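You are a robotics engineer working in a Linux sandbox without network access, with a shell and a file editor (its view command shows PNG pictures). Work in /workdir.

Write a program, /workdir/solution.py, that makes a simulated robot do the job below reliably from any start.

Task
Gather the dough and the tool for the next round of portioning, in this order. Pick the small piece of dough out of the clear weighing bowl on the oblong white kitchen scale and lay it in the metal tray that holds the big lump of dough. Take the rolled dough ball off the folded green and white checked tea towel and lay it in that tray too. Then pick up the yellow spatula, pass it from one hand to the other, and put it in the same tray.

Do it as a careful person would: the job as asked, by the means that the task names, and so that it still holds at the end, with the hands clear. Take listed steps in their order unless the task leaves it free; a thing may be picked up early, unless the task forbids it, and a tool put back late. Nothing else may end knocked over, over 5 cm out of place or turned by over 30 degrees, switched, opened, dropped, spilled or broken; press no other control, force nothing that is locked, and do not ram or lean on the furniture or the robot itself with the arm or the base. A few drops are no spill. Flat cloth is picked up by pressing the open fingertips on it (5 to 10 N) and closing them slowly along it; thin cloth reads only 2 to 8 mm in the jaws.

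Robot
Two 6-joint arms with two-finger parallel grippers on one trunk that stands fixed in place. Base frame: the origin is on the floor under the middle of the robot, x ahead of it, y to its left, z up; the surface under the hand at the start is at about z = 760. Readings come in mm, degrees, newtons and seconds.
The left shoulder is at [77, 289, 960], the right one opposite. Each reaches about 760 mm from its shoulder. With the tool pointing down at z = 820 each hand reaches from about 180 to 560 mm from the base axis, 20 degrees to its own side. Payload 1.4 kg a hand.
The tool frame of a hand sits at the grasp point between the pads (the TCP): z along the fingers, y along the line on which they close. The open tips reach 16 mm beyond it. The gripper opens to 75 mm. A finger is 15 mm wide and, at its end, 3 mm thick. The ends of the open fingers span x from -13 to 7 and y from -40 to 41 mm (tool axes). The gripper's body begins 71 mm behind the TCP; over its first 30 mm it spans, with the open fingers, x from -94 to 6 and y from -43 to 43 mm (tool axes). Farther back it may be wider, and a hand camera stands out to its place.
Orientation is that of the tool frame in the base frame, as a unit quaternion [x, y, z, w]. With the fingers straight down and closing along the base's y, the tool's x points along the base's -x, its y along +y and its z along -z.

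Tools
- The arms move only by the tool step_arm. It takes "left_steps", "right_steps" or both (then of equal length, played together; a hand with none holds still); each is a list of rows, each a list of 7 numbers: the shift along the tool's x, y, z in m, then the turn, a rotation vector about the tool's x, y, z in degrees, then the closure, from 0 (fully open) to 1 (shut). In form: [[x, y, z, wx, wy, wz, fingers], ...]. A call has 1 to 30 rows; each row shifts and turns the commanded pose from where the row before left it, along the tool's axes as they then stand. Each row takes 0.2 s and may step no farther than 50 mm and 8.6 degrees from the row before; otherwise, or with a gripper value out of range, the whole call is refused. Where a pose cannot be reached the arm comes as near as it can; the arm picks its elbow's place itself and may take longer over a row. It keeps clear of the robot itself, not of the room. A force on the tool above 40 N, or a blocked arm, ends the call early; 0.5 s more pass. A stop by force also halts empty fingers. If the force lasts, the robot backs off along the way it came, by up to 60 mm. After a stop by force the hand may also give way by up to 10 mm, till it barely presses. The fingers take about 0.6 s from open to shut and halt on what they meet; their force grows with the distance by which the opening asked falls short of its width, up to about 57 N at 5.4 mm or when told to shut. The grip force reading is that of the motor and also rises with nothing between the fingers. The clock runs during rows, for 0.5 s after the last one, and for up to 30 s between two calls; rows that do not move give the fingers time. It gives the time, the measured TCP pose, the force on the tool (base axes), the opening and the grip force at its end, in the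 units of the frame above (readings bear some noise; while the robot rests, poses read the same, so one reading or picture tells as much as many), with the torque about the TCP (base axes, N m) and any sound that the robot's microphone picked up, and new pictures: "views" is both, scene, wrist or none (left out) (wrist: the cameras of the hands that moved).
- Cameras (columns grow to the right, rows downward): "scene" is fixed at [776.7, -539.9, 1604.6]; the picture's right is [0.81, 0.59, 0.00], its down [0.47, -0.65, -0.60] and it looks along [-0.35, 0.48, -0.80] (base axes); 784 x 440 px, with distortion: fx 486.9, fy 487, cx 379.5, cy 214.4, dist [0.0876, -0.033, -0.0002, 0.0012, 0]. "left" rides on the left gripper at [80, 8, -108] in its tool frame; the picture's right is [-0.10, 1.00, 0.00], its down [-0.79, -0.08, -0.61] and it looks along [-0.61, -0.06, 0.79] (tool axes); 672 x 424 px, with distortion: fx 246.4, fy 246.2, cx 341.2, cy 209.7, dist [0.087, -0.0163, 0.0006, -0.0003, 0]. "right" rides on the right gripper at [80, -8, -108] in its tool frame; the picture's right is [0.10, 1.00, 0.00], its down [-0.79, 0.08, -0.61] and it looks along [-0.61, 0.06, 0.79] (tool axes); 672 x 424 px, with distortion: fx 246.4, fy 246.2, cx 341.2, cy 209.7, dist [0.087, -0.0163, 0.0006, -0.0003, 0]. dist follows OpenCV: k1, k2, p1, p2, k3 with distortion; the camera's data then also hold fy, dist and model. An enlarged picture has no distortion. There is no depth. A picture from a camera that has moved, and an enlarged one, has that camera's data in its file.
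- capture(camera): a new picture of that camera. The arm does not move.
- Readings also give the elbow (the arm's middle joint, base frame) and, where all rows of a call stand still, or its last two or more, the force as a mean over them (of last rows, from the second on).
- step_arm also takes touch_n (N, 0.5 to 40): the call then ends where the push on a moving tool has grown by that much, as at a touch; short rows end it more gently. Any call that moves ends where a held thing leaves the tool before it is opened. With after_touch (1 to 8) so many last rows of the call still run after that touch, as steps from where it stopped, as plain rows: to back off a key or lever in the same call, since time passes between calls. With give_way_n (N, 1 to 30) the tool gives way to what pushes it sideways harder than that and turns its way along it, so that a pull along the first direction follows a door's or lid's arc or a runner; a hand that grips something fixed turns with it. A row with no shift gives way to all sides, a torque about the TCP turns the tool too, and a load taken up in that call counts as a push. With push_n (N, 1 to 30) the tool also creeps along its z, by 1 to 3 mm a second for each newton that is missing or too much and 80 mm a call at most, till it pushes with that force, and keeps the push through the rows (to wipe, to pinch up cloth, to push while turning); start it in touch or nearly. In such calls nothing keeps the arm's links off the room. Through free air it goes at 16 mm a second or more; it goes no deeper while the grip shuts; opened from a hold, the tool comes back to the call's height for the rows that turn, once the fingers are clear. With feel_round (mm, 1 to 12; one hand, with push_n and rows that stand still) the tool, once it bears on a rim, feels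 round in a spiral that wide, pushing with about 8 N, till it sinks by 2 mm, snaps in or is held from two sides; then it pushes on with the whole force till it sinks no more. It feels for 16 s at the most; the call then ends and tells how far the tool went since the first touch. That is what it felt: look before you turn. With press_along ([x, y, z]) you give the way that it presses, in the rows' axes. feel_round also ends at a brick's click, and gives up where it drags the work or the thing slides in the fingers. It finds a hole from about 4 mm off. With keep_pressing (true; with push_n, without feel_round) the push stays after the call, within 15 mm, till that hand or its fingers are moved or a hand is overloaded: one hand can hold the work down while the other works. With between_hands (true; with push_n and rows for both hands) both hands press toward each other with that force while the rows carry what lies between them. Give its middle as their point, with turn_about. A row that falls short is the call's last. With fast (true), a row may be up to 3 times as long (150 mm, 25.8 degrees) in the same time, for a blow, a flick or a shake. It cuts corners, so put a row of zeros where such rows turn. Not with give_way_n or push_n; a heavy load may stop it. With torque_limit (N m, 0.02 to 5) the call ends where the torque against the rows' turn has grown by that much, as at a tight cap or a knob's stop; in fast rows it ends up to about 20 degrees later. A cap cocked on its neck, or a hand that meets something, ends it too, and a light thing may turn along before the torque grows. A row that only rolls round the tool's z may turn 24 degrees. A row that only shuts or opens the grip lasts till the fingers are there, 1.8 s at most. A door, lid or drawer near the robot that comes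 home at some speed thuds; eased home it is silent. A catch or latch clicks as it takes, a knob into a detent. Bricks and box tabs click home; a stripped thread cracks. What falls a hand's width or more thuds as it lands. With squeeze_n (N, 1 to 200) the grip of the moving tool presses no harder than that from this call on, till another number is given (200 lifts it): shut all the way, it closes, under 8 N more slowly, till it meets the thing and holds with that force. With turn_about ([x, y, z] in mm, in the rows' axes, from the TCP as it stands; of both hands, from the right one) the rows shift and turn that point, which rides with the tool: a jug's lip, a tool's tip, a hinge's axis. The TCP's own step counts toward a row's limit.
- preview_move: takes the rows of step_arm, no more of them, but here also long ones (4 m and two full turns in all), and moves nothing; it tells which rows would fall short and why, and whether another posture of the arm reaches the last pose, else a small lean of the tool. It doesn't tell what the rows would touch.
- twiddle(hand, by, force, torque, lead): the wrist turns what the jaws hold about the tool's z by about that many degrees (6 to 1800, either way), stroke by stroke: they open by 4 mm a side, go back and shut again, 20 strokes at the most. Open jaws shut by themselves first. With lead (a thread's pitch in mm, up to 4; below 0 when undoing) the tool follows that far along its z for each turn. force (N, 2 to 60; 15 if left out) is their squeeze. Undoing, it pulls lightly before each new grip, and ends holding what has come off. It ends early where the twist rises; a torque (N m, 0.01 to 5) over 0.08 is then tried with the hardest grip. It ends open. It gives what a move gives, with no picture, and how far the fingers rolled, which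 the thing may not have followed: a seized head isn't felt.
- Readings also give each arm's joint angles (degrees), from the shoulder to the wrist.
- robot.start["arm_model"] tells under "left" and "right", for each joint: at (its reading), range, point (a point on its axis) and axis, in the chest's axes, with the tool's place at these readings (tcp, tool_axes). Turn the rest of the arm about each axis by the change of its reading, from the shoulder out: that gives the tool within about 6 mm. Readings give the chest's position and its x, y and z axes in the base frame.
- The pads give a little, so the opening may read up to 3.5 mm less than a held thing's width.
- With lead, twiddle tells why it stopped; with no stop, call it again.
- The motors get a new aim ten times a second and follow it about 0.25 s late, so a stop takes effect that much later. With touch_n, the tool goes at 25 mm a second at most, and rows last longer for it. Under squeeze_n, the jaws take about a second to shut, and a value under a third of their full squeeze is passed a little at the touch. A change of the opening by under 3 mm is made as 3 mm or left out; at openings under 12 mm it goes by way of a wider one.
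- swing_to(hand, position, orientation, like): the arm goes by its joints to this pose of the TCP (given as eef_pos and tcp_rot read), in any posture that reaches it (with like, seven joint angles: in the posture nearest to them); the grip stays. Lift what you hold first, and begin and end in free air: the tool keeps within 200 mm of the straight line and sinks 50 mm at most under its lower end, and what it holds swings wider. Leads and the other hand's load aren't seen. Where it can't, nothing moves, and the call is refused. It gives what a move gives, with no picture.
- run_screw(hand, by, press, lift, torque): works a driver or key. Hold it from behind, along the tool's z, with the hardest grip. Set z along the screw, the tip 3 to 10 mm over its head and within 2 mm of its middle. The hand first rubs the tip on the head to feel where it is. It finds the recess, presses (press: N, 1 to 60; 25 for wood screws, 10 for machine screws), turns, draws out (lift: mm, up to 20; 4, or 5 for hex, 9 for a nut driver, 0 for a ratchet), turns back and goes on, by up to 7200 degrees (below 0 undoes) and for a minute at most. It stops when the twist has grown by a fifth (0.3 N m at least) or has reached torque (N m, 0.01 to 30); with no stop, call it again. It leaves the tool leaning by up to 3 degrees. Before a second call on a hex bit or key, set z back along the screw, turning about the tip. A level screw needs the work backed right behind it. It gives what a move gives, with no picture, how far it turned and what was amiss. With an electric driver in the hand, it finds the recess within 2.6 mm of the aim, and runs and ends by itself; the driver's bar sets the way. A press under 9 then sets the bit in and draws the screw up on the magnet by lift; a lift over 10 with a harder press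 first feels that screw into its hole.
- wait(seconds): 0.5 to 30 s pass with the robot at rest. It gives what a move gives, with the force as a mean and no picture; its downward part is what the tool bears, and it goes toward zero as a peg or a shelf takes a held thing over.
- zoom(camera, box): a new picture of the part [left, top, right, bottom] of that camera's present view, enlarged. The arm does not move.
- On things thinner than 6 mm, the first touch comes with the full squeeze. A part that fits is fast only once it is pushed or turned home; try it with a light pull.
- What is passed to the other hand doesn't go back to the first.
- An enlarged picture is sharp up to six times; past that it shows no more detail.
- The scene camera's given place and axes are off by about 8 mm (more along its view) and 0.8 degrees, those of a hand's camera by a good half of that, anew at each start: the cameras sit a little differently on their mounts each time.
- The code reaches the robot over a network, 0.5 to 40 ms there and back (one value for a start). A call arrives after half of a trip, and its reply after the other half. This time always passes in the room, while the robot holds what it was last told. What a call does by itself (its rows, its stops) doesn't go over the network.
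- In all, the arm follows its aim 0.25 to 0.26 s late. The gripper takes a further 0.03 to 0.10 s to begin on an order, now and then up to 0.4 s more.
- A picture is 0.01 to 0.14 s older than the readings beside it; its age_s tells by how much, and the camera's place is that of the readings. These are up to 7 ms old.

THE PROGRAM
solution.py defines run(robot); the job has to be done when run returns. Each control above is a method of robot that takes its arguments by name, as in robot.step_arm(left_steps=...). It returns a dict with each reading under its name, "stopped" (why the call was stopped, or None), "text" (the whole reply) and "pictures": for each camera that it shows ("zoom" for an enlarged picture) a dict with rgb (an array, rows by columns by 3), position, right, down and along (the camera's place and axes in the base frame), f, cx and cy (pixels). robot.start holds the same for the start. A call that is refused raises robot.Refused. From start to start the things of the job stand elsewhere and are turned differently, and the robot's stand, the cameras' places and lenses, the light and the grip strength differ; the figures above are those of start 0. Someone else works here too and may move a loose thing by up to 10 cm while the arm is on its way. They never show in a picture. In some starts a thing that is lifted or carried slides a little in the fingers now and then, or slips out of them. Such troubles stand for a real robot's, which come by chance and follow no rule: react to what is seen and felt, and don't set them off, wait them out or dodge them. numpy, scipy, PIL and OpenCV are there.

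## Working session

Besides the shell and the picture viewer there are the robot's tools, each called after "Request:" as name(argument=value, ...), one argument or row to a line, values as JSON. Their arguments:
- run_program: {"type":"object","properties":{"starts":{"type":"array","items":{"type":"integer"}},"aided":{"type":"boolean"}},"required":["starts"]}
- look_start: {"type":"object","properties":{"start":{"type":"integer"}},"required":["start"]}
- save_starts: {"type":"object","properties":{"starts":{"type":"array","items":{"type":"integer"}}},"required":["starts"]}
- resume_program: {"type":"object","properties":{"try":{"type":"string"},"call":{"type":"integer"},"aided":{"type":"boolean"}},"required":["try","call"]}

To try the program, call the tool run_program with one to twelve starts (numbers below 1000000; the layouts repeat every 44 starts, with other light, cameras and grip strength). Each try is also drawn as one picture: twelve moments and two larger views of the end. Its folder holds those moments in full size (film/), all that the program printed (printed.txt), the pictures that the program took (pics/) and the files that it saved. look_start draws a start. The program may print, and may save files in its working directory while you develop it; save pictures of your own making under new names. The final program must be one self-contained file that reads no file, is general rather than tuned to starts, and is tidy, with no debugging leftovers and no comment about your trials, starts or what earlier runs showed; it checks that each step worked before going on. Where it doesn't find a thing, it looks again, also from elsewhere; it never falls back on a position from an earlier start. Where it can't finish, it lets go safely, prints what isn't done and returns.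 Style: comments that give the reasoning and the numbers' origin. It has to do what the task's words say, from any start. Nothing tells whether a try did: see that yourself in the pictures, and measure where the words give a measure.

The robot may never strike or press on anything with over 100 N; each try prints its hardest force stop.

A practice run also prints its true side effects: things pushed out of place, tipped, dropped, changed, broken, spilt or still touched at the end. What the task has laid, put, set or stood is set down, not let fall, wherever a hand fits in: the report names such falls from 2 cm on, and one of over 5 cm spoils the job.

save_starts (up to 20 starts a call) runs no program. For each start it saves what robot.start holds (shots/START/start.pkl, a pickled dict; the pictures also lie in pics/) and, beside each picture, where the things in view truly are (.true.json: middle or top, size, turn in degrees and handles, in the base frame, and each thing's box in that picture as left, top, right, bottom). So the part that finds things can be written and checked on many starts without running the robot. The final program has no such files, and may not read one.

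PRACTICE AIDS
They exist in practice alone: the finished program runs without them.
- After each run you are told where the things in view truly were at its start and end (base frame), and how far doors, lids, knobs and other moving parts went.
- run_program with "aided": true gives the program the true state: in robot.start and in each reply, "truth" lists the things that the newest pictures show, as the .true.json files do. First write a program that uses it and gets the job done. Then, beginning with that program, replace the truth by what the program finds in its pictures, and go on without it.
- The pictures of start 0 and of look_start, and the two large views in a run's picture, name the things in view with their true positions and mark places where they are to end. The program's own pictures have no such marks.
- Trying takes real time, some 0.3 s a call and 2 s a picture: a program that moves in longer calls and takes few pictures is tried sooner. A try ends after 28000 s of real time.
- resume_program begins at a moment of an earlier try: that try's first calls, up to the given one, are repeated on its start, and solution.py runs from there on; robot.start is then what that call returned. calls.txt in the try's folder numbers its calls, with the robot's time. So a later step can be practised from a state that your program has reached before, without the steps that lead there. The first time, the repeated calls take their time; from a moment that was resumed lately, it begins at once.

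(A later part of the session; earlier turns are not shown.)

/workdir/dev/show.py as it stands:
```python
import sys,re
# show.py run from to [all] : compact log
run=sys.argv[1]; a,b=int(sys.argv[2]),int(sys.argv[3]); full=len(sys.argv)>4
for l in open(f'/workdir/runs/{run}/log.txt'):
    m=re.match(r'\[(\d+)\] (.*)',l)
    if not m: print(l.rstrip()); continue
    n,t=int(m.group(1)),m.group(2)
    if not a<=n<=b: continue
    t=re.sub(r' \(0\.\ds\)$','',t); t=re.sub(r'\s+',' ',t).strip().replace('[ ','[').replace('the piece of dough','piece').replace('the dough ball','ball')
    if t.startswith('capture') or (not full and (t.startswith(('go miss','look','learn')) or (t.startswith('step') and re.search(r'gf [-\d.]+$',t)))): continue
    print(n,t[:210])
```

```bash
cd /workdir; cat src/h_bench.py
```

```text
# ---------------------------------------------------------------- getting to know the table

# Level, tilts, lean and roll of the looks that calibrate a hand. They differ in every wrist joint,
# and keep the tips 60 mm above the bowl, the tallest thing within reach.
STANCES = [(TABLE + 210, (0, 10), 0, [0]), (TABLE + 180, (20, 30), 15, [45]),
           (TABLE + 180, (10, 20, 30), -15, [-45]), (TABLE + 240, (20, 30, 40), 0, [0]),
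           (TABLE + 180, (0, 10, 20), 0, [80]), (TABLE + 180, (0, 10, 20), 0, [-80])]


class Bench:
    """The arms, the cameras and what is known about the table."""

    def __init__(self, robot):
        self.calibration = Calibration(robot.start)
        self.arms = {hand: Arm(robot, self.calibration, hand) for hand in SIDE}
        self.eyes = Eyes(robot, self.calibration, self.arms)
        self.room, self.tray = Room(), None
        self.first = {name: self.eyes.take(name, picture)
                      for name, picture in robot.start["pictures"].items()}
        self.views = []                # those of the survey

    def other(self, arm):
        return self.arms[OTHER[arm.hand]]

    @staticmethod
    def parking(arm):
        """Out to the side and up: clear of the other arm's way and of the scene camera's view."""
        place = arm_base(arm.hand) + [163, 163 * SIDE[arm.hand], 60]
        return place, pointing(arm.hand, place)

    def parked(self, arm):
        return arm.miss(self.parking(arm)) < 40

    def park(self, *arms):
        for arm in arms:
            if not self.parked(arm):
                travel(arm, self.room, self.parking(arm))
                if arm.load is None and arm.closure:
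                    arm.open()

    def move(self, arm, pose):
        self.park(self.other(arm))
        travel(arm, self.room, pose)

    def withdraw(self):
        """After a mishap, draw the empty hands out of whatever they are near."""
        for arm in self.arms.values():
            if arm.load is None and not self.parked(arm):
                arm.open(max(arm.opening, HANDLE_OPENING))
                arm.go(backed(arm.pose, 25), pace=10)
                self.park(arm)

    def overview(self):
        self.park(*self.arms.values())
        return self.eyes.look("scene")

    def look_at(self, arm, place, radius, height=165, veil=None):
        """A view from above of a place, and as far as possible of a circle round it."""
        points = place + np.vstack([radius * CIRCLE, 30 * CIRCLE, 15 * CIRCLE])
        self.move(arm, plan_look(arm, self.first[arm.hand], points, TABLE + height, range(0, 51, 10)))
        return self.eyes.look(arm.hand, veil)

    def look_round(self, near=None):
        """Views from one place after another, for as long as they are asked for."""
        yield self.overview()
        sweep = [(arm, arm_base(arm.hand) * [1, 1, 0] + [out * cos(a), out * sin(a), TABLE])
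                 for arm in self.arms.values() for out in (330, 560) for a in (-60, -20, 20, 60)]
        if near is not None:
            sweep.sort(key=lambda stop: np.linalg.norm(stop[1] - near))
            sweep = [(sweep[0][0], near)] + sweep[:5]
        for arm, place in sweep:
            yield self.look_at(arm, place, 130)

    def calibrate(self):
        """Let each hand look at the landmarks until its errors are known."""
        self.park(*self.arms.values())
        self.views.append(self.eyes.take("scene"))
        self.eyes.learn(self.views[0])
        if len(self.calibration.marks) < 5:
            raise Trouble("the scene camera shows neither the towel nor the dough balls")
        # Balls that merge in the scene's picture are worth a look too. The hand that is nearer
        # goes first, and finds more landmarks for the other.
        dough = [spot.at(TRAY_FLOOR) for spot in self.views[0].spots if spot.kind == "dough"]
        for hand in sorted(SIDE, key=lambda hand: -SIDE[hand] * self.calibration.marks[:, 1].mean()):
            arm, views, fresh = self.arms[hand], [], [self.first[hand]]
            for stance in STANCES:
                sights = np.vstack([self.calibration.marks, *dough])
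                self.move(arm, plan_look(arm, self.first[hand], sights, *stance))
                fresh.append(self.eyes.take(hand))
                if not views and len(fresh) < 4:
                    continue
                if not views:
                    self.eyes.find_fingertips(fresh)
                for view in sorted(fresh, key=lambda v: -sum(spot.whole for spot in v.spots)):
                    self.eyes.learn(view)
                views, fresh = views + fresh, []
                if sum(len(view.paired) >= 5 for view in views) >= 3:
                    break
            if self.calibration.doubt(hand) > 2.5:
                raise Trouble(f"the {hand} hand's camera recognises nothing on the table")
            self.views += views
        self.eyes.refreshed(self.views)

    def search(self, what, find):
        """What find(views) makes of the survey's views, with more of them if it needs more."""
        more = self.look_round()
        while (found := find(self.views)) is None:
            self.views.append(next(more, None))
            if self.views[-1] is None:
                raise Trouble(f"{what} is nowhere to be seen")
        return found

    def survey(self):
        self.calibrate()
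        self.tray = self.search("the tray with the lump of dough", find_work_tray)
        self.room.trays = [self.tray]
        marks, kinds = self.calibration.marks, np.array(self.calibration.kinds)
        balls = marks[(kinds == "dough") & (marks[:, 2] < TOWEL + 5) & ~self.tray.holds(marks)]
        if len(balls) > 3:
            self.room.trays += filter(None, [find_tray(self.views, np.median(balls, 0))])
        self.room.checks = marks[kinds == "check"]
        self.room.redraw()

    def loose_dough(self, view):
        """The bits of dough within reach that are no part of a tray's stock, as (blob, middle)."""
        for blob in view.spots:
            if blob.kind != "dough":
                continue
            middle, bowl = blob.at(BOWL_FLOOR + DOUGH_MIDDLE), self.room.bowl
            reach = min(np.linalg.norm((middle - arm_base(hand))[:2]) for hand in SIDE)
            if bowl is None or BOWL.share(*own_plane(bowl, middle)) > 0.8:
                middle = blob.at((TOWEL if on_towel(blob) else TRAY_FLOOR) + DOUGH_MIDDLE)
            # A ball's radius is 13 mm, a piece's 11 to 16, and the bowl's rim may hide half of it.
            if reach < 740 and 7 < blob.size(middle[2]) < 23 and not any(
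                    tray.stocked(middle) for tray in self.room.trays):
                yield blob, middle

    def bowl_round(self, view, place):
        """The lie of a bowl round a place, and its rim's score if it stands clear of the trays."""
        lie, score = BOWL.fit([view], place, 85)
        return lie, score * all(TRAY.share(*own_plane(tray.lie, lie)) > 1.3
                                for tray in self.room.trays)

    def find_bowl(self, views):
        """The bowl's lie, and the place of the piece that lies alone in it."""
        for view in views:
            found = []
            for blob, middle in self.loose_dough(view):
                place = blob.at(BOWL_FLOOR + DOUGH_MIDDLE)
                if (steepness(unit(place - view.pose[0])) > 20 and not on_towel(blob)
                        and not in_company(blob) and not self.tray.holds(middle)):
                    found.append((*self.bowl_round(view, place), place))
            lie, score, place = max(found, key=lambda f: f[1], default=(None, 0, None))
            if score > 0.3:            # the clear rim scores from 0.33 to 0.73
                return lie, place
        return None

    def find_ball(self, views):
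        return next((middle for view in views for blob, middle in self.loose_dough(view)
                     if on_towel(blob)), None)

    def tray_has_moved(self, views):
        """Check the work tray's lie, and follow it if its rim shows clearly better elsewhere."""
        stayed = TRAY.fit(views, self.tray.lie, 4)[1]
        lie, score = TRAY.follow(views, self.tray.lie, 110)
        if score < max(0.35, 1.5 * stayed):
            return False
        self.tray.lie = lie
        self.room.redraw()
        return True


def find_tray(views, inside):
    """The tray round a point. A true rim scores over 0.5, chance edges under 0.4."""
    for view in views:
        lie, score = TRAY.fit([view], inside, 125)
        if score > 0.42:
            return Tray(lie, views)
    return None


def find_work_tray(views):
    """The tray round the lump, the only dough that covers a disc of 20 mm radius in all views."""
    x, y = np.meshgrid(np.arange(50.0, 900, 3), np.arange(-800.0, 800, 3))
    points = np.stack([x, y, 0 * x + TRAY_FLOOR + 15], -1)
    shown = np.array([view.shows(points) for view in views])
    dough = np.array([view.sample(ndimage.binary_closing(view.dough, iterations=2), points)
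                      for view in views]) * shown
    radii = 3 * ndimage.distance_transform_edt((dough.sum(0) > 0.75 * shown.sum(0))
                                               & (shown.sum(0) >= 2))
    return find_tray(views, points[radii == radii.max()][0]) if radii.max() > 20 else None
```

```bash
cd /workdir; cat src/a_base.py src/f_move.py
```

```text
"""Gather the dough and the spatula in the work tray.

Lengths are in mm and angles in degrees, in the base frame unless said otherwise. A pose is a
pair (position, rotation matrix); where noted, both may be stacks of many poses.
"""
import itertools

import cv2
import numpy as np
from scipy import ndimage
from scipy.linalg import block_diag
from scipy.optimize import least_squares
from scipy.spatial import cKDTree
from scipy.spatial.transform import Rotation

TABLE = 760.0
TRAY_FLOOR, TOWEL, SCALE, BOWL_FLOOR = TABLE + 2, TABLE + 14, TABLE + 31, TABLE + 42
DOUGH_MIDDLE = 11.5                    # a ball's or a piece's middle above what it lies on
SIDE = {"left": 1.0, "right": -1.0}
OTHER = {"left": "right", "right": "left"}
X, Y, Z = np.eye(3)
DOWN = np.diag([-1.0, 1.0, -1.0])


class Trouble(Exception):
    """A step did not work out; the message says how."""


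# ---------------------------------------------------------------- geometry

def turn(axis, degrees):
    """Rotation matrix about an axis; a stack of them for an array of angles."""
    return Rotation.from_rotvec(np.multiply.outer(degrees, axis), degrees=True).as_matrix()


def inverse(rot):
    return np.swapaxes(rot, -1, -2)


def rotated(rot, vector):
    return np.einsum("...ij,...j->...i", rot, vector)


def placed(pose, points):
    """Points given in the frame of a pose (or of each of a stack), in the base frame."""
    return pose[0][..., None, :] + points @ inverse(pose[1])


def chained(a, b):
    """The pose b, given in the frame of a, in the base frame."""
    return a[0] + rotated(a[1], b[0]), a[1] @ b[1]


def undone(pose):
    return -rotated(inverse(pose[1]), pose[0]), inverse(pose[1])


def unit(v):
    return v / np.linalg.norm(v, axis=-1, keepdims=True)


def combinations(*values):
    """One flat array for each argument, together running through all combinations."""
    return [a.ravel() for a in np.meshgrid(*values, indexing="ij")]


def sin(degrees):
    return np.sin(np.radians(degrees))


def cos(degrees):
    return np.cos(np.radians(degrees))


def atan2(y, x):
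    return np.degrees(np.arctan2(y, x))


CIRCLE = turn(Z, np.arange(0.0, 360, 10)) @ X


# ---------------------------------------------------------------- the arm's kinematics
# The lengths and ranges are those of robot.start["arm_model"]. The six joints are counted
# alike for both arms: azimuth, shoulder, elbow, and the wrist's pitch, yaw and roll.

UPPER_ARM, FOREARM, WRIST_LINK = 264.0, 252.24, 74.0
STRAIGHT = 13.76                       # the elbow's reading with the arm stretched out
TCP_FROM_WRIST = np.array([44.0, 0.0, 166.3])
# Some degrees inside the ranges. The elbow stays 13 degrees bent, which costs 3 mm of reach:
# any straighter, and the few mm by which the command leads the tool are out of reach.
LOWEST = np.array([-140.0, -80.0, STRAIGHT + 13, -84.0, -82.0, -113.0])
HIGHEST = np.array([140.0, 110.0, 165.0, 84.0, 82.0, 113.0])


def arm_base(hand):
    return np.array([60.0, 300.0 * SIDE[hand], 960.0])


def joints_read(reply, hand):
    q = np.delete(reply[hand + "_joint angles"], 2)
    return (q - [0, 0, 0, 0, 90, 0]) * [-SIDE[hand], 1, 1, 1, SIDE[hand], SIDE[hand]]


def forward_kinematics(hand, q):
    azimuth, shoulder, elbow, bend, yaw, roll = np.moveaxis(q, -1, 0)
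    forearm, pitch = shoulder + elbow - STRAIGHT, shoulder + elbow + bend - 180
    out = 20 + UPPER_ARM * sin(shoulder) + FOREARM * sin(forearm) - WRIST_LINK * sin(pitch)
    up = UPPER_ARM * cos(shoulder) + FOREARM * cos(forearm) - WRIST_LINK * cos(pitch)
    wrist = arm_base(hand) + np.stack([out * cos(azimuth), out * sin(azimuth), up], -1)
    rot = turn(Z, azimuth) @ turn(Y, pitch) @ turn(X, yaw) @ turn(Z, roll) @ DOWN
    return wrist + rot @ TCP_FROM_WRIST, rot


def inverse_kinematics(hand, pose):
    """Elbow-up joints for a pose or a stack; beyond reach the elbow comes out straight."""
    x, y, z = np.moveaxis(pose[0] - pose[1] @ TCP_FROM_WRIST - arm_base(hand), -1, 0)
    azimuth = atan2(y, x)
    rot = turn(Z, -azimuth) @ pose[1] @ DOWN
    pitch = atan2(rot[..., 0, 2], rot[..., 2, 2])
    yaw = atan2(-rot[..., 1, 2], np.hypot(rot[..., 1, 0], rot[..., 1, 1]))
    roll = atan2(rot[..., 1, 0], rot[..., 1, 1])
    out, up = np.hypot(x, y) - 20 + WRIST_LINK * sin(pitch), z + WRIST_LINK * cos(pitch)
    cosine = (out ** 2 + up ** 2 - UPPER_ARM ** 2 - FOREARM ** 2) / (2 * UPPER_ARM * FOREARM)
    knee = np.degrees(np.arccos(np.clip(cosine, -1, 1)))
    shoulder = atan2(out, up) - atan2(FOREARM * sin(knee), UPPER_ARM + FOREARM * cos(knee))
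    elbow = knee + STRAIGHT
    return np.stack([azimuth, shoulder, elbow, pitch - shoulder - elbow + 180, yaw, roll], -1)


def spare_travel(q):
    """How far the joint nearest to its limit still is from it; below 0 is out of range."""
    return np.minimum(q - LOWEST, HIGHEST - q).min(-1)


def gravity_torques(q):
    """N m on shoulder, elbow and wrist pitch, for links of 1.3 and 0.9 kg and a 1.5 kg hand."""
    wrist = -1.55 * sin(q[..., 1] + q[..., 2] + q[..., 3] - 180)
    elbow = wrist + 4.85 * sin(q[..., 1] + q[..., 2] - STRAIGHT)
    none = 0 * wrist
    return np.stack([none, elbow + 7.9 * sin(q[..., 1]), elbow, wrist, none, none], -1)


def pointing(hand, place, tilt=0.0, lean=0.0, roll=0.0):
    """Fingers down at a place, then tilted away from the arm's base, leant aside and rolled."""
    x, y, _ = np.moveaxis(place - arm_base(hand), -1, 0)
    return turn(Z, atan2(y, x)) @ turn(Y, -tilt) @ turn(X, lean) @ turn(Z, roll) @ DOWN


# ---------------------------------------------------------------- the hand's shape
# In the tool frame, from the description of the gripper and from pictures of it.

OPEN = 75.0
TIP = 16.0


def block(x, y, z, step=9):
    """Points at most a step apart on the faces of a box, given by its three spans."""
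    axes = [np.linspace(a, b, int(np.ceil((b - a) / step)) + 1) for a, b in (x, y, z)]
    points = np.column_stack(combinations(*axes))
    return points[(points[:, :, None] == np.array([x, y, z])).any((1, 2))]


def finger(opening, sign):
    """A finger is a wedge: its edge on the camera's side is straight, the other slants."""
    slices = []
    for z in (TIP, 12, *range(7, -69, -6)):
        back = np.interp(z, [-52, -37, TIP], [-92, -50, -4])
        thickness = np.interp(z, [-55, -10, TIP], [25, 7, 2.6])
        slices.append(block((back, 6.5), (opening / 2, opening / 2 + thickness), (z, z)))
    return np.vstack(slices) * [1, sign, 1]


PALM = block((-94, 6), (-43, 43), (-88, -64))
MOTOR = block((-73, -15), (-29, 29), (-180, -88))
STALK = block((-15, 80), (-13, 13), (-124, -114))
CAMERA = [87, 0, -117.5] + block((-11, 11), (-20, 20), (-9, 9)) @ turn(Y, 37.5)


def hand_parts(opening):
    return [finger(opening, 1), finger(opening, -1), PALM, MOTOR, STALK, CAMERA]


# ---------------------------------------------------------------- moving

def dead_band(q):
    """By how many degrees friction keeps each joint behind its aim: up to 10 mm at the tips.

    Fitted to moves in free air, less 15 %, so that a joint rather stops short than overshoots.
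    """
    return 0.85 * ([0.18, 0.17, 0.5, 0.2, 0.3, 0.27]
                   + abs(gravity_torques(q)) * [0, 0.07, 0.01, 0.13, 0, 0])


def between(hand, start, end, t):
    """The joints at the shares t of the way between two postures.

    The TCP goes round the arm's base, out and up at even rates, so it never sags on the way.
    """
    ends = forward_kinematics(hand, np.array([start, end]))[0] - arm_base(hand)
    polar = np.column_stack([atan2(ends[:, 1], ends[:, 0]), np.hypot(*ends.T[:2]), ends[:, 2]])
    azimuth, out, up = (polar[0] + np.outer(t, polar[1] - polar[0])).T
    places = arm_base(hand) + np.column_stack([out * cos(azimuth), out * sin(azimuth), up])
    rots = forward_kinematics(hand, start + np.outer(t, end - start))[1]
    q = inverse_kinematics(hand, (places, rots))
    # Out of reach the elbow stays bent; its neighbours make up for that, or the tips would dip.
    q += np.outer((LOWEST[2] - 3 - q[:, 2]).clip(0), [0, -0.49, 1, -0.51, 0, 0])
    return q.clip(np.minimum(LOWEST - 3, start), np.maximum(HIGHEST + 3, start))


def steps_along(hand, path):
    """The shifts (m) and turns of step_arm's rows that lead the tool along a path of joints."""
    places, rots = forward_kinematics(hand, path)
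    shifts, turns = chained(undone((places[:-1], rots[:-1])), (places[1:], rots[1:]))
    return np.hstack([shifts / 1000, Rotation.from_matrix(turns).as_rotvec(degrees=True)])


def rows_needed(steps, shift, angle):
    """How many rows of at most a shift and an angle each step takes."""
    return (np.linalg.norm(steps.reshape(-1, 2, 3), axis=2) / [shift / 1000, angle]).max(1)


class Arm:
    """One arm, moved by true poses."""

    def __init__(self, robot, calibration, hand):
        self.robot, self.calibration, self.hand = robot, calibration, hand
        self.joints, self.opening = joints_read(robot.start, hand), OPEN
        self.aim, self.closure = self.joints, 0.0      # what was last commanded
        self.lead = np.zeros(6)        # where each joint's aim is meant to be in its dead band
        self.load = None               # points of what it holds, in the tool frame
        self.stuck_in = []             # poses from which it couldn't go on

    @property
    def pose(self):
        return self.calibration.true_pose(self.hand, self.joints)

    def stuck(self, how):
        self.stuck_in.append(self.pose)
        return Trouble(f"the {self.hand} arm {how}")

    def spare(self, pose):
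        return spare_travel(self.calibration.joints_for(self.hand, pose))

    def shifted(self, pose, shift=0.0):
        """The pose shifted, and tilted away from the arm's base as far as the reach requires."""
        x, y, _ = pose[0] - arm_base(self.hand)
        rots = turn(unit(np.array([y, -x, 0])), np.arange(0.0, 30)) @ pose[1]
        spare = self.spare((pose[0] + shift, rots))
        return pose[0] + shift, rots[np.minimum(spare, 0).argmax()]

    def above(self, pose, height):
        """A pose to come down from. Far out it lies a little inward, so that on the way down all
        joints keep turning one way, whatever small corrections are made."""
        stretch = np.interp(self.calibration.joints_for(self.hand, pose)[2], [50, 80], [0.3, 0])
        return self.shifted(pose, height * (Z - stretch * unit((pose[0] - arm_base(self.hand))
                                                               * [1, 1, 0])))

    def play(self, aims, **options):
        """Command joints one after another, and rest a row, so that the arm has settled.

        Returns False if a row fell short, which ends the call.
        """
        path = [self.aim]
        for aim in (*aims, aims[-1]):  # a row may take 50 mm and 8.6 degrees
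            parts = int(rows_needed(steps_along(self.hand, np.array([path[-1], aim])), 45, 8)[0])
            path += list(np.linspace(path[-1], aim, parts + 2)[1:])
        rows = [[*map(float, step), self.closure] for step in steps_along(self.hand, np.array(path))]
        for first in range(0, len(rows), 30):
            reply = self.robot.step_arm(**{self.hand + "_steps": rows[first:first + 30]}, **options)
            self.aim = self.joints = joints_read(reply, self.hand)
            self.opening = reply[self.hand + "_gripper_width"]
            if reply["stopped"]:
                raise self.stuck(f"was {reply['stopped']}")
            if any("out of reach" in key for key in reply):
                return False
        self.aim = self.trued(aims[-1])
        return True

    def trued(self, aim):
        """The aim, corrected by where the joints have come to rest.

        Rows are relative, so the aim is only known to 1 mm and 0.1 degrees. At full stretch that
        is several degrees of the elbow, much more than the dead band leaves open.
        """
        steps = slopes(lambda q: steps_along(self.hand, np.array([aim, q]))[0], aim)
        doubt = np.linalg.inv(steps) * ([0.001] * 3 + [0.1] * 3)
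        cov, band = doubt @ doubt.T, dead_band(aim)
        surprise = self.joints + self.lead * band - aim
        return aim + cov @ np.linalg.solve(cov + np.diag((0.7 * band) ** 2), surprise)

    def aims_to(self, end, pace):
        """Aims that bring the joints to end with the least jerk, since the soft arm rings.

        A joint that turns round only moves once its aim has crossed the dead band, so the aim
        jumps across. It never lies beyond the band, so what the tips meet is pressed lightly.
        """
        way = steps_along(self.hand, between(self.hand, self.joints, end, np.linspace(0, 1, 20)))
        t = np.linspace(0, 1, int(1.9 * rows_needed(way, pace, 2 + pace / 6).sum()) + 4)
        path = between(self.hand, self.joints, end, t ** 3 * (10 - 15 * t + 6 * t * t))
        leads = [(self.aim - self.joints) / dead_band(self.joints)]
        for change, band in zip(np.diff(path, axis=0), dead_band(path[1:])):
            leads.append((leads[-1].clip(-1, 1) + 20 * change / band).clip(-1, 1))
        self.lead = leads[-1]
        return (path + leads * dead_band(path))[1:]

    def go(self, pose, pace=40.0):
        """Ease to a pose at up to pace mm a row."""
        end = between(self.hand, self.joints, self.calibration.joints_for(self.hand, pose), [1])[0]
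        near = np.linalg.norm(self.calibration.true_pose(self.hand, end)[0] - pose[0]) < 8
        if not (near and any(self.play(self.aims_to(end, pace)) for _ in range(3))
                or self.miss(pose) < 8):
            raise self.stuck(f"can't reach {pose[0].round()}")

    def miss(self, pose):
        return np.linalg.norm(self.pose[0] - pose[0])

    def settle(self, pose, within=2.0):
        """Creep to a pose. Friction lets the arm stop some mm off, so try up to three times."""
        for _ in range(3):
            self.go(pose, pace=8)
            if self.miss(pose) < within:
                break
        if self.miss(pose) > 10:
            raise self.stuck(f"is held up {self.miss(pose):.0f} mm short")

    def set_fingers(self, opening, **options):
        """Open or close to a width, and return the width at which the fingers stop."""
        self.closure = float(1 - min(opening, OPEN) / OPEN)
        self.play([self.aim] * 3, **options)
        return self.opening

    def presses(self):
        """Whether the fingers press on anything at all.

        The grip force reads 0.08 N (rms) while they are slack, and about 0.3 N on dough.
        """
        forces = (self.robot.wait(seconds=0.5)[self.hand + "_grasp_force"] for _ in range(8))
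        return any(total > 8 * 0.16 ** 2 for total in itertools.accumulate(f * f for f in forces))

    def open(self, opening=OPEN):
        self.load = None
        self.set_fingers(opening)


# ---------------------------------------------------------------- keeping clear

HAND = np.vstack(hand_parts(0.0))
SPREAD = np.zeros_like(HAND)           # how each point moves for a mm of opening
SPREAD[:2 * len(finger(0, 1)), 1] = np.repeat([0.5, -0.5], len(finger(0, 1)))
# The room that each point needs: the tips come close to the surface, while 2 degrees of doubt
# and the rims' own few mm make it a centimetre for the body.
NEEDS = np.interp(np.linalg.norm(HAND - TIP * Z, axis=1), [8, 30, 70], [1.0, 4.0, 10.0])


class Tray:
    """A tray's lie, and where there is dough in it (on a grid that moves with the tray)."""
    CELLS = np.column_stack(combinations(*[np.arange(-128.0, 129, 2)] * 2, [0.0]))

    def __init__(self, lie, views):
        self.lie, self.filled = lie, np.zeros(len(self.CELLS), bool)
        self.take_stock(views)

    def cells(self):
        return placed(level_pose(self.lie, TRAY_FLOOR + DOUGH_MIDDLE), self.CELLS)

    def take_stock(self, views):
        """Dough hides the floor behind it, so it counts where most views agree on it."""
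        shown = np.array([view.shows(self.cells()) for view in views])
        dough = np.array([view.sample(view.dough, self.cells()) for view in views]) * shown
        self.filled = np.where(shown.any(0), dough.sum(0) > 0.6 * shown.sum(0), self.filled)

    def stocked(self, point):
        """Whether there was dough at a point when stock was last taken."""
        return (np.linalg.norm((self.cells()[self.filled] - point)[:, :2], axis=1) < 6).any()

    def holds(self, points):
        return TRAY.share(*own_plane(self.lie, points)) < 0.97


class Room:
    """A map of how high things stand. The hands come from above, so nothing else is needed."""
    CORNER, CELL, SHAPE = np.array([-100.0, -900.0]), 2.0, (560, 900)
    REACHES = (0, 2, 4, 6, 10, 14, 18)         # the distances at which gap() feels sideways

    def __init__(self):
        self.trays, self.checks = [], np.zeros((0, 3))
        self.bowl = self.scale = None  # the bowl's lie, and the one it has in its place on the scale
        self.redraw()

    def index(self, points):
        x, y = np.moveaxis(np.rint((points[..., :2] - self.CORNER) / self.CELL).astype(int), -1, 0)
        return x.clip(0, self.SHAPE[0] - 1) * self.SHAPE[1] + y.clip(0, self.SHAPE[1] - 1)

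    def widened(self, heights, reach):
        disc = cv2.getStructuringElement(cv2.MORPH_ELLIPSE, (2 * int(reach / self.CELL) + 1,) * 2)
        return cv2.dilate(heights.reshape(self.SHAPE), disc).ravel()

    def redraw(self):
        grid = self.CORNER + self.CELL * np.column_stack(combinations(*map(np.arange, self.SHAPE)))
        heights = np.full(len(grid), TABLE, np.float32)

        def stand(where, level):
            np.maximum(heights, np.where(where, level, 0), out=heights)

        def near(points, reach):
            marked = np.zeros(len(grid), np.uint8)
            marked[self.index(points)] = 1
            return self.widened(marked, reach) > 0

        stand(off_beam(np.pad(grid, ((0, 0), (0, 1)))) < 4, BEAM_TOP)
        stand(near(self.checks, 30), TOWEL)
        for tray in self.trays:
            share = TRAY.share(*own_plane(tray.lie, grid))
            stand(share < 1.04, np.where(share < 0.89, TRAY_FLOOR, TRAY.level))
            stand(near(tray.cells()[tray.filled], 4), TRAY_FLOOR + 40)
        if self.bowl is not None:
            # The bowl's floor is flat to 0.62 of the rim and curves up from there. The scale
            # lies crosswise under it, and its keys stand out on one side or the other.
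            share = BOWL.share(*own_plane(self.bowl, grid))
            stand(share < 1.02, BOWL_FLOOR + np.interp(share, [0.62, 0.72, 0.8, 1], [0, 4, 15, 63]))
            x, y = own_plane(self.scale, grid)
            stand((abs(x) < 82) & (abs(y) < 140), SCALE)
        self.heights = [self.widened(heights, reach) for reach in self.REACHES]
        self.spaces = self.CELL * ndimage.distance_transform_edt(
            heights.reshape(self.SHAPE) <= TRAY_FLOOR).ravel()

    def level(self, points):
        return self.heights[0][self.index(points)]

    def space(self, points):
        """How far the bare table or tray floor extends round points."""
        return self.spaces[self.index(points)]

    def gap(self, points):
        """The points' distance from the things; below 0, how deep they are in them."""
        index, z = self.index(points), points[..., 2].astype(np.float32)
        gap = z - self.heights[0][index]
        for reach, heights in zip(self.REACHES[1:], self.heights[1:]):
            gap = np.minimum(gap, np.hypot(np.float32(reach), (z - heights[index]).clip(0)))
        return gap

    def crowding(self, arm, poses, opening):
        """By how much an arm's hand at each pose lacks the room that it needs.

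        The robot refuses to bring a hand within 8 mm of the beam or about 60 of a shoulder's axis,
        and goes by the readings.
        """
        points = HAND + np.multiply.outer(opening, SPREAD)
        lack = NEEDS - self.gap(placed(poses, points))
        if poses[0][..., 0].min() < BEAM_FRONT + 200:
            read = placed(forward_kinematics(arm.hand, arm.calibration.joints_for(arm.hand, poses)),
                          points)
            off_shoulder = np.linalg.norm((abs(read) - arm_base("left"))[..., :2], axis=-1)
            lack = np.max([lack, 11 - off_beam(read), 70 - off_shoulder], 0)
        return lack.max(-1).clip(0)


def cheapest(costs, surcharge):
    """The index and value of the least cost + surcharge(indices); the latter is slow and >= 0."""
    order = np.argsort(costs)[:np.isfinite(costs).sum()]
    best = (None, np.inf)
    for first in range(0, len(order), 200):
        batch = order[first:first + 200]
        if costs[batch[0]] >= best[1]:
            break
        totals = costs[batch] + surcharge(batch)
        if totals.min() < best[1]:
            best = (batch[totals.argmin()], totals.min())
    return best


def picked(poses, index):
    return poses[0][index], poses[1][index]


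def strain(arm, poses, least=0.0):
    """A cost for poses: none in mid range, some near a joint's limit, endless beyond.

    Those within 20 degrees of one in which the arm has got stuck cost more, so a retry differs.
    """
    spare = arm.spare(poses)
    stuck = sum((np.linalg.norm(poses[0] - place, axis=-1) < 130)
                & ((poses[1] * rot).sum((-1, -2)) > 1 + 2 * cos(20)) for place, rot in arm.stuck_in)
    return np.where(spare < least, np.inf, (1 - spare / 15).clip(0) * 1.5 + 4 * stuck)


def steepness(axes):
    """By how many degrees axes are off the level."""
    return np.degrees(np.arcsin(abs(axes[..., 2]).clip(0, 1)))


def travel(arm, room, goal):
    """Go to a pose: up as far as needed, across, and down. A load is carried low and slowly."""
    points = np.vstack([HAND + arm.opening * SPREAD] + [arm.load] * (arm.load is not None))
    start, ways = arm.pose, []
    for level in np.arange(min(start[0][2], goal[0][2]), TABLE + 290, 15):
        ends = [arm.shifted(pose, max(level - pose[0][2], 0) * Z) for pose in (start, goal)]
        joints = between(arm.hand, *(arm.calibration.joints_for(arm.hand, end) for end in ends),
                         np.linspace(0, 1, 40))
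        gap = room.gap(placed(arm.calibration.true_pose(arm.hand, joints), points)).min()
        ways.append((gap, ends))
        if gap >= 18:
            break
    up, over = max(ways, key=lambda way: way[0], default=(0, (start, goal)))[1]
    pace = 45 if arm.load is None else 30
    if up[0][2] > start[0][2] + 1:
        arm.go(up, pace / 2)
    arm.go(over, pace)
    if over[0][2] > goal[0][2] + 1:
        arm.go(goal, pace / 2)
```

```bash
cd /workdir; cat dev/x_grip3.py; cat dev/ed.py; cat dev/s.sh; cat dev/wrap.py | head -150
```

```text
def _run(robot):
    bench = Bench(robot)
    bench.survey()
    cal = bench.calibration
    tray = bench.room.trays[1]
    balls = [m.copy() for m, k in zip(cal.marks, cal.kinds) if k == "dough" and tray.holds(m)]
    dist = lambda m: min(np.linalg.norm((m - arm_base(h))[:2]) for h in SIDE)
    balls = sorted([m for m in balls if 250 < dist(m) < 600], key=dist)[:14]
    n = 0
    for m in balls:
        tray.filled &= np.linalg.norm((tray.cells() - m)[:, :2], axis=1) > 22
        bench.room.redraw()
        arm = min(bench.arms.values(), key=lambda a: np.linalg.norm(m - arm_base(a.hand)))
        cost, pose, opening = plan_dough_grip(arm, bench.room, m, 13.0, np.zeros(3))
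        if cost > 12: continue
        h = arm.hand
        def rows(rs, **k):
            r = robot.step_arm(**{h + "_steps": [[0, 0, z / 1000, 0, 0, 0, float(1 - w / OPEN)] for z, w in rs]}, **k)
            arm.opening = r[h + "_gripper_width"]; arm.closure = float(1 - rs[-1][1] / OPEN)
        try:
            off = pose[0] - m + 1.5 * Z
            bench.move(arm, arm.above(pose, 65)); arm.open(opening)
            arm.go(arm.above(pose, 28), pace=12)
            view = bench.eyes.look(arm.hand)
            m = cal.marks[np.linalg.norm(cal.marks - m, axis=1).argmin()].copy()
            pose = arm.shifted((m + off, pose[1]))
            arm.settle(pose)
            for x in (32, 27.5): arm.set_fingers(x, squeeze_n=200)
            for k in range(4):
                v = VARIANTS[n % len(VARIANTS)]; n += 1
                w0 = arm.opening; w = w0 - 3.6
                if v == "A": rows([(0, w)] * 4, squeeze_n=200)
                if v == "B": rows([(0, w)] * 4, squeeze_n=3)
                if v == "C": rows([(0, w)] * 4, squeeze_n=12)
                if v == "E": rows([(0.01, w0 - 3.6 * t) for t in np.linspace(0.1, 1, 8)], squeeze_n=200)
                if v == "F": rows([(0.01, w)], squeeze_n=200)
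                if v == "G": rows([(0, w)] * 4, squeeze_n=1)
                if v == "H": rows([(0, w0 + 4), (0, w0 + 4), (0, w), (0, w), (0, w)], squeeze_n=200)
                w1 = arm.opening; f = []
                for _ in range(6):
                    r = robot.wait(seconds=0.5); f.append(r[h + "_grasp_force"])
                arm.opening = r[h + "_gripper_width"]
                _log("DATA3", v, k, w0, round(w, 1), w1, arm.opening, f)
                if arm.opening < 14: break
            arm.set_fingers(40, squeeze_n=200)
            arm.go(arm.above(arm.pose, 60), pace=20)
        except Trouble as t:
            print("T", str(t)[:40], end=" | ")
VARIANTS = "ABCEFGH"
def rep(f,a,b):
    f=f if '/' in f else f'/workdir/src/{f}.py'
    t=open(f).read(); assert t.count(a)==1,(a,t.count(a)); open(f,'w').write(t.replace(a,b))
def span(f,a,b,new):
    f=f if '/' in f else f'/workdir/src/{f}.py'
    t=open(f).read(); assert t.count(a)==1,(a,t.count(a)); i=t.index(a); k=t.index(b,i) if b else len(t); open(f,'w').write(t[:i]+new+t[k:])
#!/bin/bash
python /workdir/dev/show.py $1 $2 $3 $4 | grep -v "(moved)\|plan_dough_place\|grip inf\|223. -\?463\|tray scene" | cut -c1-${W:-190}


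# ======== development only: logging and recording ========
import pickle as _pk, time as _tm, traceback as _tb, functools as _ft
np.set_printoptions(precision=1, suppress=True, linewidth=200)
_LOG = open("log.txt", "w")
_N = [0]
_TRUTH = {}
_REC = []
def _log(*a):
    print(f"[{_N[0]}]", *a, file=_LOG, flush=True)
def _note(r):
    for t in r.get("truth") or []:
        if "centre" not in t: continue
        c = np.array(t["centre"], float); n = t["name"]
        if n in ("dough piece", "dough ball"):
            _TRUTH.setdefault("dough", {})[tuple(c.round())] = _N[0]
        else:
            _TRUTH[n] = t
class _Robot:
    def __init__(s, robot):
        s._r, s.start, s.Refused = robot, robot.start, robot.Refused
        _note(robot.start); _REC.append(("start", {}, robot.start))
    def __getattr__(s, name):
        f = getattr(s._r, name)
        def call(**k):
            r = f(**k); _N[0] += 1; _note(r); _REC.append((name, k, r))
            if name == "step_arm":
                h = "left" if "left_steps" in k else "right"
                _log("   step", h[0], len(k[h + "_steps"]), "rows ->", np.array(r[h + "_eef_pos"]), "F", np.array(r[h + "_force"]), "w", r[h + "_gripper_width"], "gf", r[h + "_grasp_force"],
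                     r["stopped"] or "", *[f"{q}: {v}" for q, v in r.items() if "reach" in q or "sound" in q or "short" in q or "heard" in q])
            elif name == "capture":
                _log("   capture", k["camera"])
            return r
        return call
def _near(p):
    d = _TRUTH.get("dough")
    if not d: return ""
    last = max(d.values()); c = np.array([k for k, v in d.items() if v == last])
    return "err %s" % (p - c[np.linalg.norm(c - p, axis=1).argmin()])
def _sp(pose):
    t = _TRUTH.get("spatula")
    s = "%s yaw %.1f x.z %.2f y.z %.2f" % (pose[0], atan2(-pose[1][1, 0], -pose[1][0, 0]), pose[1][2, 0], pose[1][2, 1])
    return s + (" err %s true yaw %s" % (pose[0] - t["centre"], t.get("yaw")) if t else "")
def _wrap(owner, name, after):
    f = getattr(owner, name) if not isinstance(owner, dict) else owner[name]
    @_ft.wraps(f)
    def g(*a, **k):
        t = _tm.process_time(); r = f(*a, **k)
        try: _log(name, after(r, *a, **k), "(%.1fs)" % (_tm.process_time() - t))
        except Exception as e: _log(name, "log error", repr(e))
        return r
    if isinstance(owner, dict): owner[name] = g
    else: setattr(owner, name, g)
def _desc(arm, pose):
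    return "" if pose is None else "%s %s tilt %.0f q %s" % (arm.hand, pose[0], 90 - steepness(pose[1][:, 2]), arm.calibration.joints_for(arm.hand, pose).round())
_G = globals()
_wrap(Eyes, "learn", lambda r, s, v: (v.camera, len(v.spots), len(v.paired), len(s.calibration.marks), [round(float(s.calibration.doubt(h)), 2) for h in SIDE]))
_wrap(Eyes, "look", lambda v, s, c, *a: (c, len(v.spots), len(v.paired)))
def _bowl():
    return [(t["name"], t["centre"], t.get("yaw")) for n, t in _TRUTH.items() if n != "dough" and "bowl" in n and "weigh" in n]
_wrap(Rim, "fit", lambda r, s, v, i, reach: "%s %s reach %s -> %s %.2f %s" % ("tray" if s is TRAY else "bowl", v[0].camera, reach, r[0], r[1], _bowl() if s is BOWL else ""))
_wrap(_G, "plan_stroke", lambda r, arm, room, goal: "%s from %s to %s goal %s" % (_desc(arm, chained(level_pose(room.bowl, 0), r[0])), room.bowl, r[2][-1], goal))
_wrap(_G, "plan_bowl_turn", lambda r, *a: "%.1f %s" % r)
_wrap(Dough, "spot", lambda r, s, v, **k: "%s %s %s mark %s used %s %s %s" % (s.name, v.camera, r, s.mark, s.mark in v.paired, s.place, _near(s.place)) + (" size %.1f slim %.2f" % (v.paired[s.mark].size(s.place[2]), v.paired[s.mark].slimness) if s.mark in v.paired else ""))
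_wrap(Spatula, "spot", lambda r, s, v, **k: "%s %s %s" % (v.camera, r, _sp(s.lying)))
_wrap(Spatula, "fitted", lambda r, s, v, g, p: "%s " % v[0].camera + ("None" if r is None else "%s change %s %s" % (_sp(r), chained(undone(g), r)[0], Rotation.from_matrix(g[1].T @ r[1]).as_rotvec(degrees=True))))
_wrap(Arm, "settle", lambda r, s, p, **k: "%s miss %s rot %s" % (s.hand, s.pose[0] - p[0], Rotation.from_matrix(s.pose[1] @ p[1].T).as_rotvec(degrees=True)))
_wrap(Arm, "go", lambda r, s, p, *a, **k: "      miss %s" % (s.pose[0] - p[0]))
_wrap(Dough, "follow_grip", lambda r, s: "%s %s %s" % (r, s.held_at, _near(placed(s.arm.pose, s.held_at[None])[0])))
_wrap(Spatula, "follow_grip", lambda r, s: "%s grip %s %s" % (r, s.grip[0], s.grip[1][:, 2] * 57))
_wrap(_G, "travel", lambda r, arm, room, goal: "%s miss %s" % (_desc(arm, goal), arm.pose[0] - goal[0]))
_wrap(_G, "plan_dough_grip", lambda r, arm, room, m, ra, ax, mo=None: "%.1f (moved)" % r[0] if mo else "%.1f %s radius %.1f focus %s" % (r[0], _desc(arm, r[1]), ra, ax) + (" crowd %.1f open %.0f" % (room.crowding(arm, r[1], r[2]), r[2]) if r[1] else ""))
_wrap(_G, "plan_dough_place", lambda r, arm, room, t, h, k: "%.1f %s held %s" % (r[0], _desc(arm, r[1]), h))
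_wrap(_G, "plan_pass", lambda r, *a: "%s give %s take %s meet %s" % (r[0].hand, r[1][0], r[2][0], r[3][0]))
_wrap(Thing, "deliver", lambda r, s: s.name + " done")
_wrap(Arm, "presses", lambda r, s: "%s %s" % (r, s.opening))
_wrap(Bench, "withdraw", lambda r, s: "")
_run = run
def run(robot):
    try:
        _run(_Robot(robot))
    except Exception:
        print(_tb.format_exc()[-900:]); _log(_tb.format_exc())
    _log("cpu", _tm.process_time())
    _pk.dump(_REC, open("rec.pkl", "wb"))
```

```bash
cd /workdir; grep -h "DATA3 G" runs/044*/log.txt | cut -c1-140; cat dev/t_griplog.py; ls runs | tail -20
```

```text
[77] DATA3 G 1 24.0 20.4 19.5 19.5 [0.2, 0.2, 0.6, 1.0, 0.3, 0.0]
[145] DATA3 G 0 27.5 23.9 23.5 23.5 [0.0, 0.0, 0.1, 0.0, 0.0, 0.0]
[204] DATA3 G 3 18.5 14.9 18.5 18.2 [0.8, 1.6, 1.0, 0.7, 1.1, 0.5]
[273] DATA3 G 2 20.2 16.6 17.5 15.0 [0.2, 0.4, 0.7, 0.2, 0.3, 0.0]
[76] DATA3 G 1 23.8 20.2 20.0 20.0 [0.1, 0.4, 0.5, 0.3, 0.3, 0.5]
[145] DATA3 G 0 27.8 24.2 23.8 23.8 [0.2, 0.0, 0.7, 0.0, 0.2, 0.8]
[203] DATA3 G 3 17.0 13.4 11.6 11.6 [1.3, 3.6, 0.8, 1.2, 0.3, 0.4]
[273] DATA3 G 2 20.5 16.9 16.7 16.5 [0.4, 0.0, 0.3, 0.4, 0.4, 0.5]
[341] DATA3 G 1 23.0 19.4 17.8 17.6 [0.6, 0.3, 0.7, 0.8, 0.3, 0.3]
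[410] DATA3 G 1 23.2 19.6 19.2 19.2 [0.2, 0.5, 0.2, 0.2, 0.7, 0.2]
[79] DATA3 G 1 23.4 19.8 19.2 19.2 [0.6, 0.8, 1.0, 0.6, 0.5, 0.2]
[147] DATA3 G 0 27.6 24.0 23.8 23.4 [0.1, 0.3, 0.0, 0.5, 0.1, 0.3]
[206] DATA3 G 3 16.8 13.2 12.9 12.9 [1.2, 0.7, 0.7, 0.7, 0.7, 0.9]
[274] DATA3 G 2 21.7 18.1 17.8 17.8 [0.1, 0.3, 0.3, 0.0, 0.8, 0.2]
[344] DATA3 G 1 23.1 19.5 19.2 19.2 [0.1, 0.7, 0.4, 0.7, 0.4, 0.2]
import re,sys,glob
# every dough grip: widths, presses, outcome of the lift, and later loss
for d in sorted(sum([glob.glob(f'/workdir/runs/{p}') for p in sys.argv[1:]],[])):
    L=open(d+'/log.txt').read().split('\n'); cur=None; name=''; rad=''
    for i,l in enumerate(L):
        m=re.search(r'spot the (\w+ \w+)',l)
        if m: name=m.group(1)[:5]
        m=re.search(r'plan_dough_grip \S+ \w+ .*tilt (\d+).* radius (\S+).* open (\d+)',l)
        if m: rad='tilt %s r %s o %s'%m.groups()
        if 'presses' in l and cur is None:
            ws=[]; k=i-1
            while ' step ' in L[k] and ' 4 rows' in L[k]: ws.insert(0,re.search(r' w (\S+) gf (\S+)',L[k]).group(1)); k-=1
            cur=[d.split('/')[-1],l.split()[0],name,rad,*ws]
        if cur:
            if 'presses' in l: cur.append('P'+l.split()[2][0]+':'+l.split()[3])
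            elif 'follow_grip' in l:
                w=next(re.search(r' w (\S+)',x).group(1) for x in L[i::-1] if ' step ' in x)
                cur.append('F'+l.split()[2][0]+':'+w)
            elif 'withdraw' in l or 'deliver' in l: print(*cur,'OK' if 'deliver' in l else 'LOST'); cur=None
040_start76
040_start83
041_start76
042_start76
043_start29
043_start30
043_start32
043_start33
043_start35
043_start36
043_start38
043_start49
043_start51
043_start61
043_start69
043_start78
044_start30
044_start33
044_start51
044_start76
```

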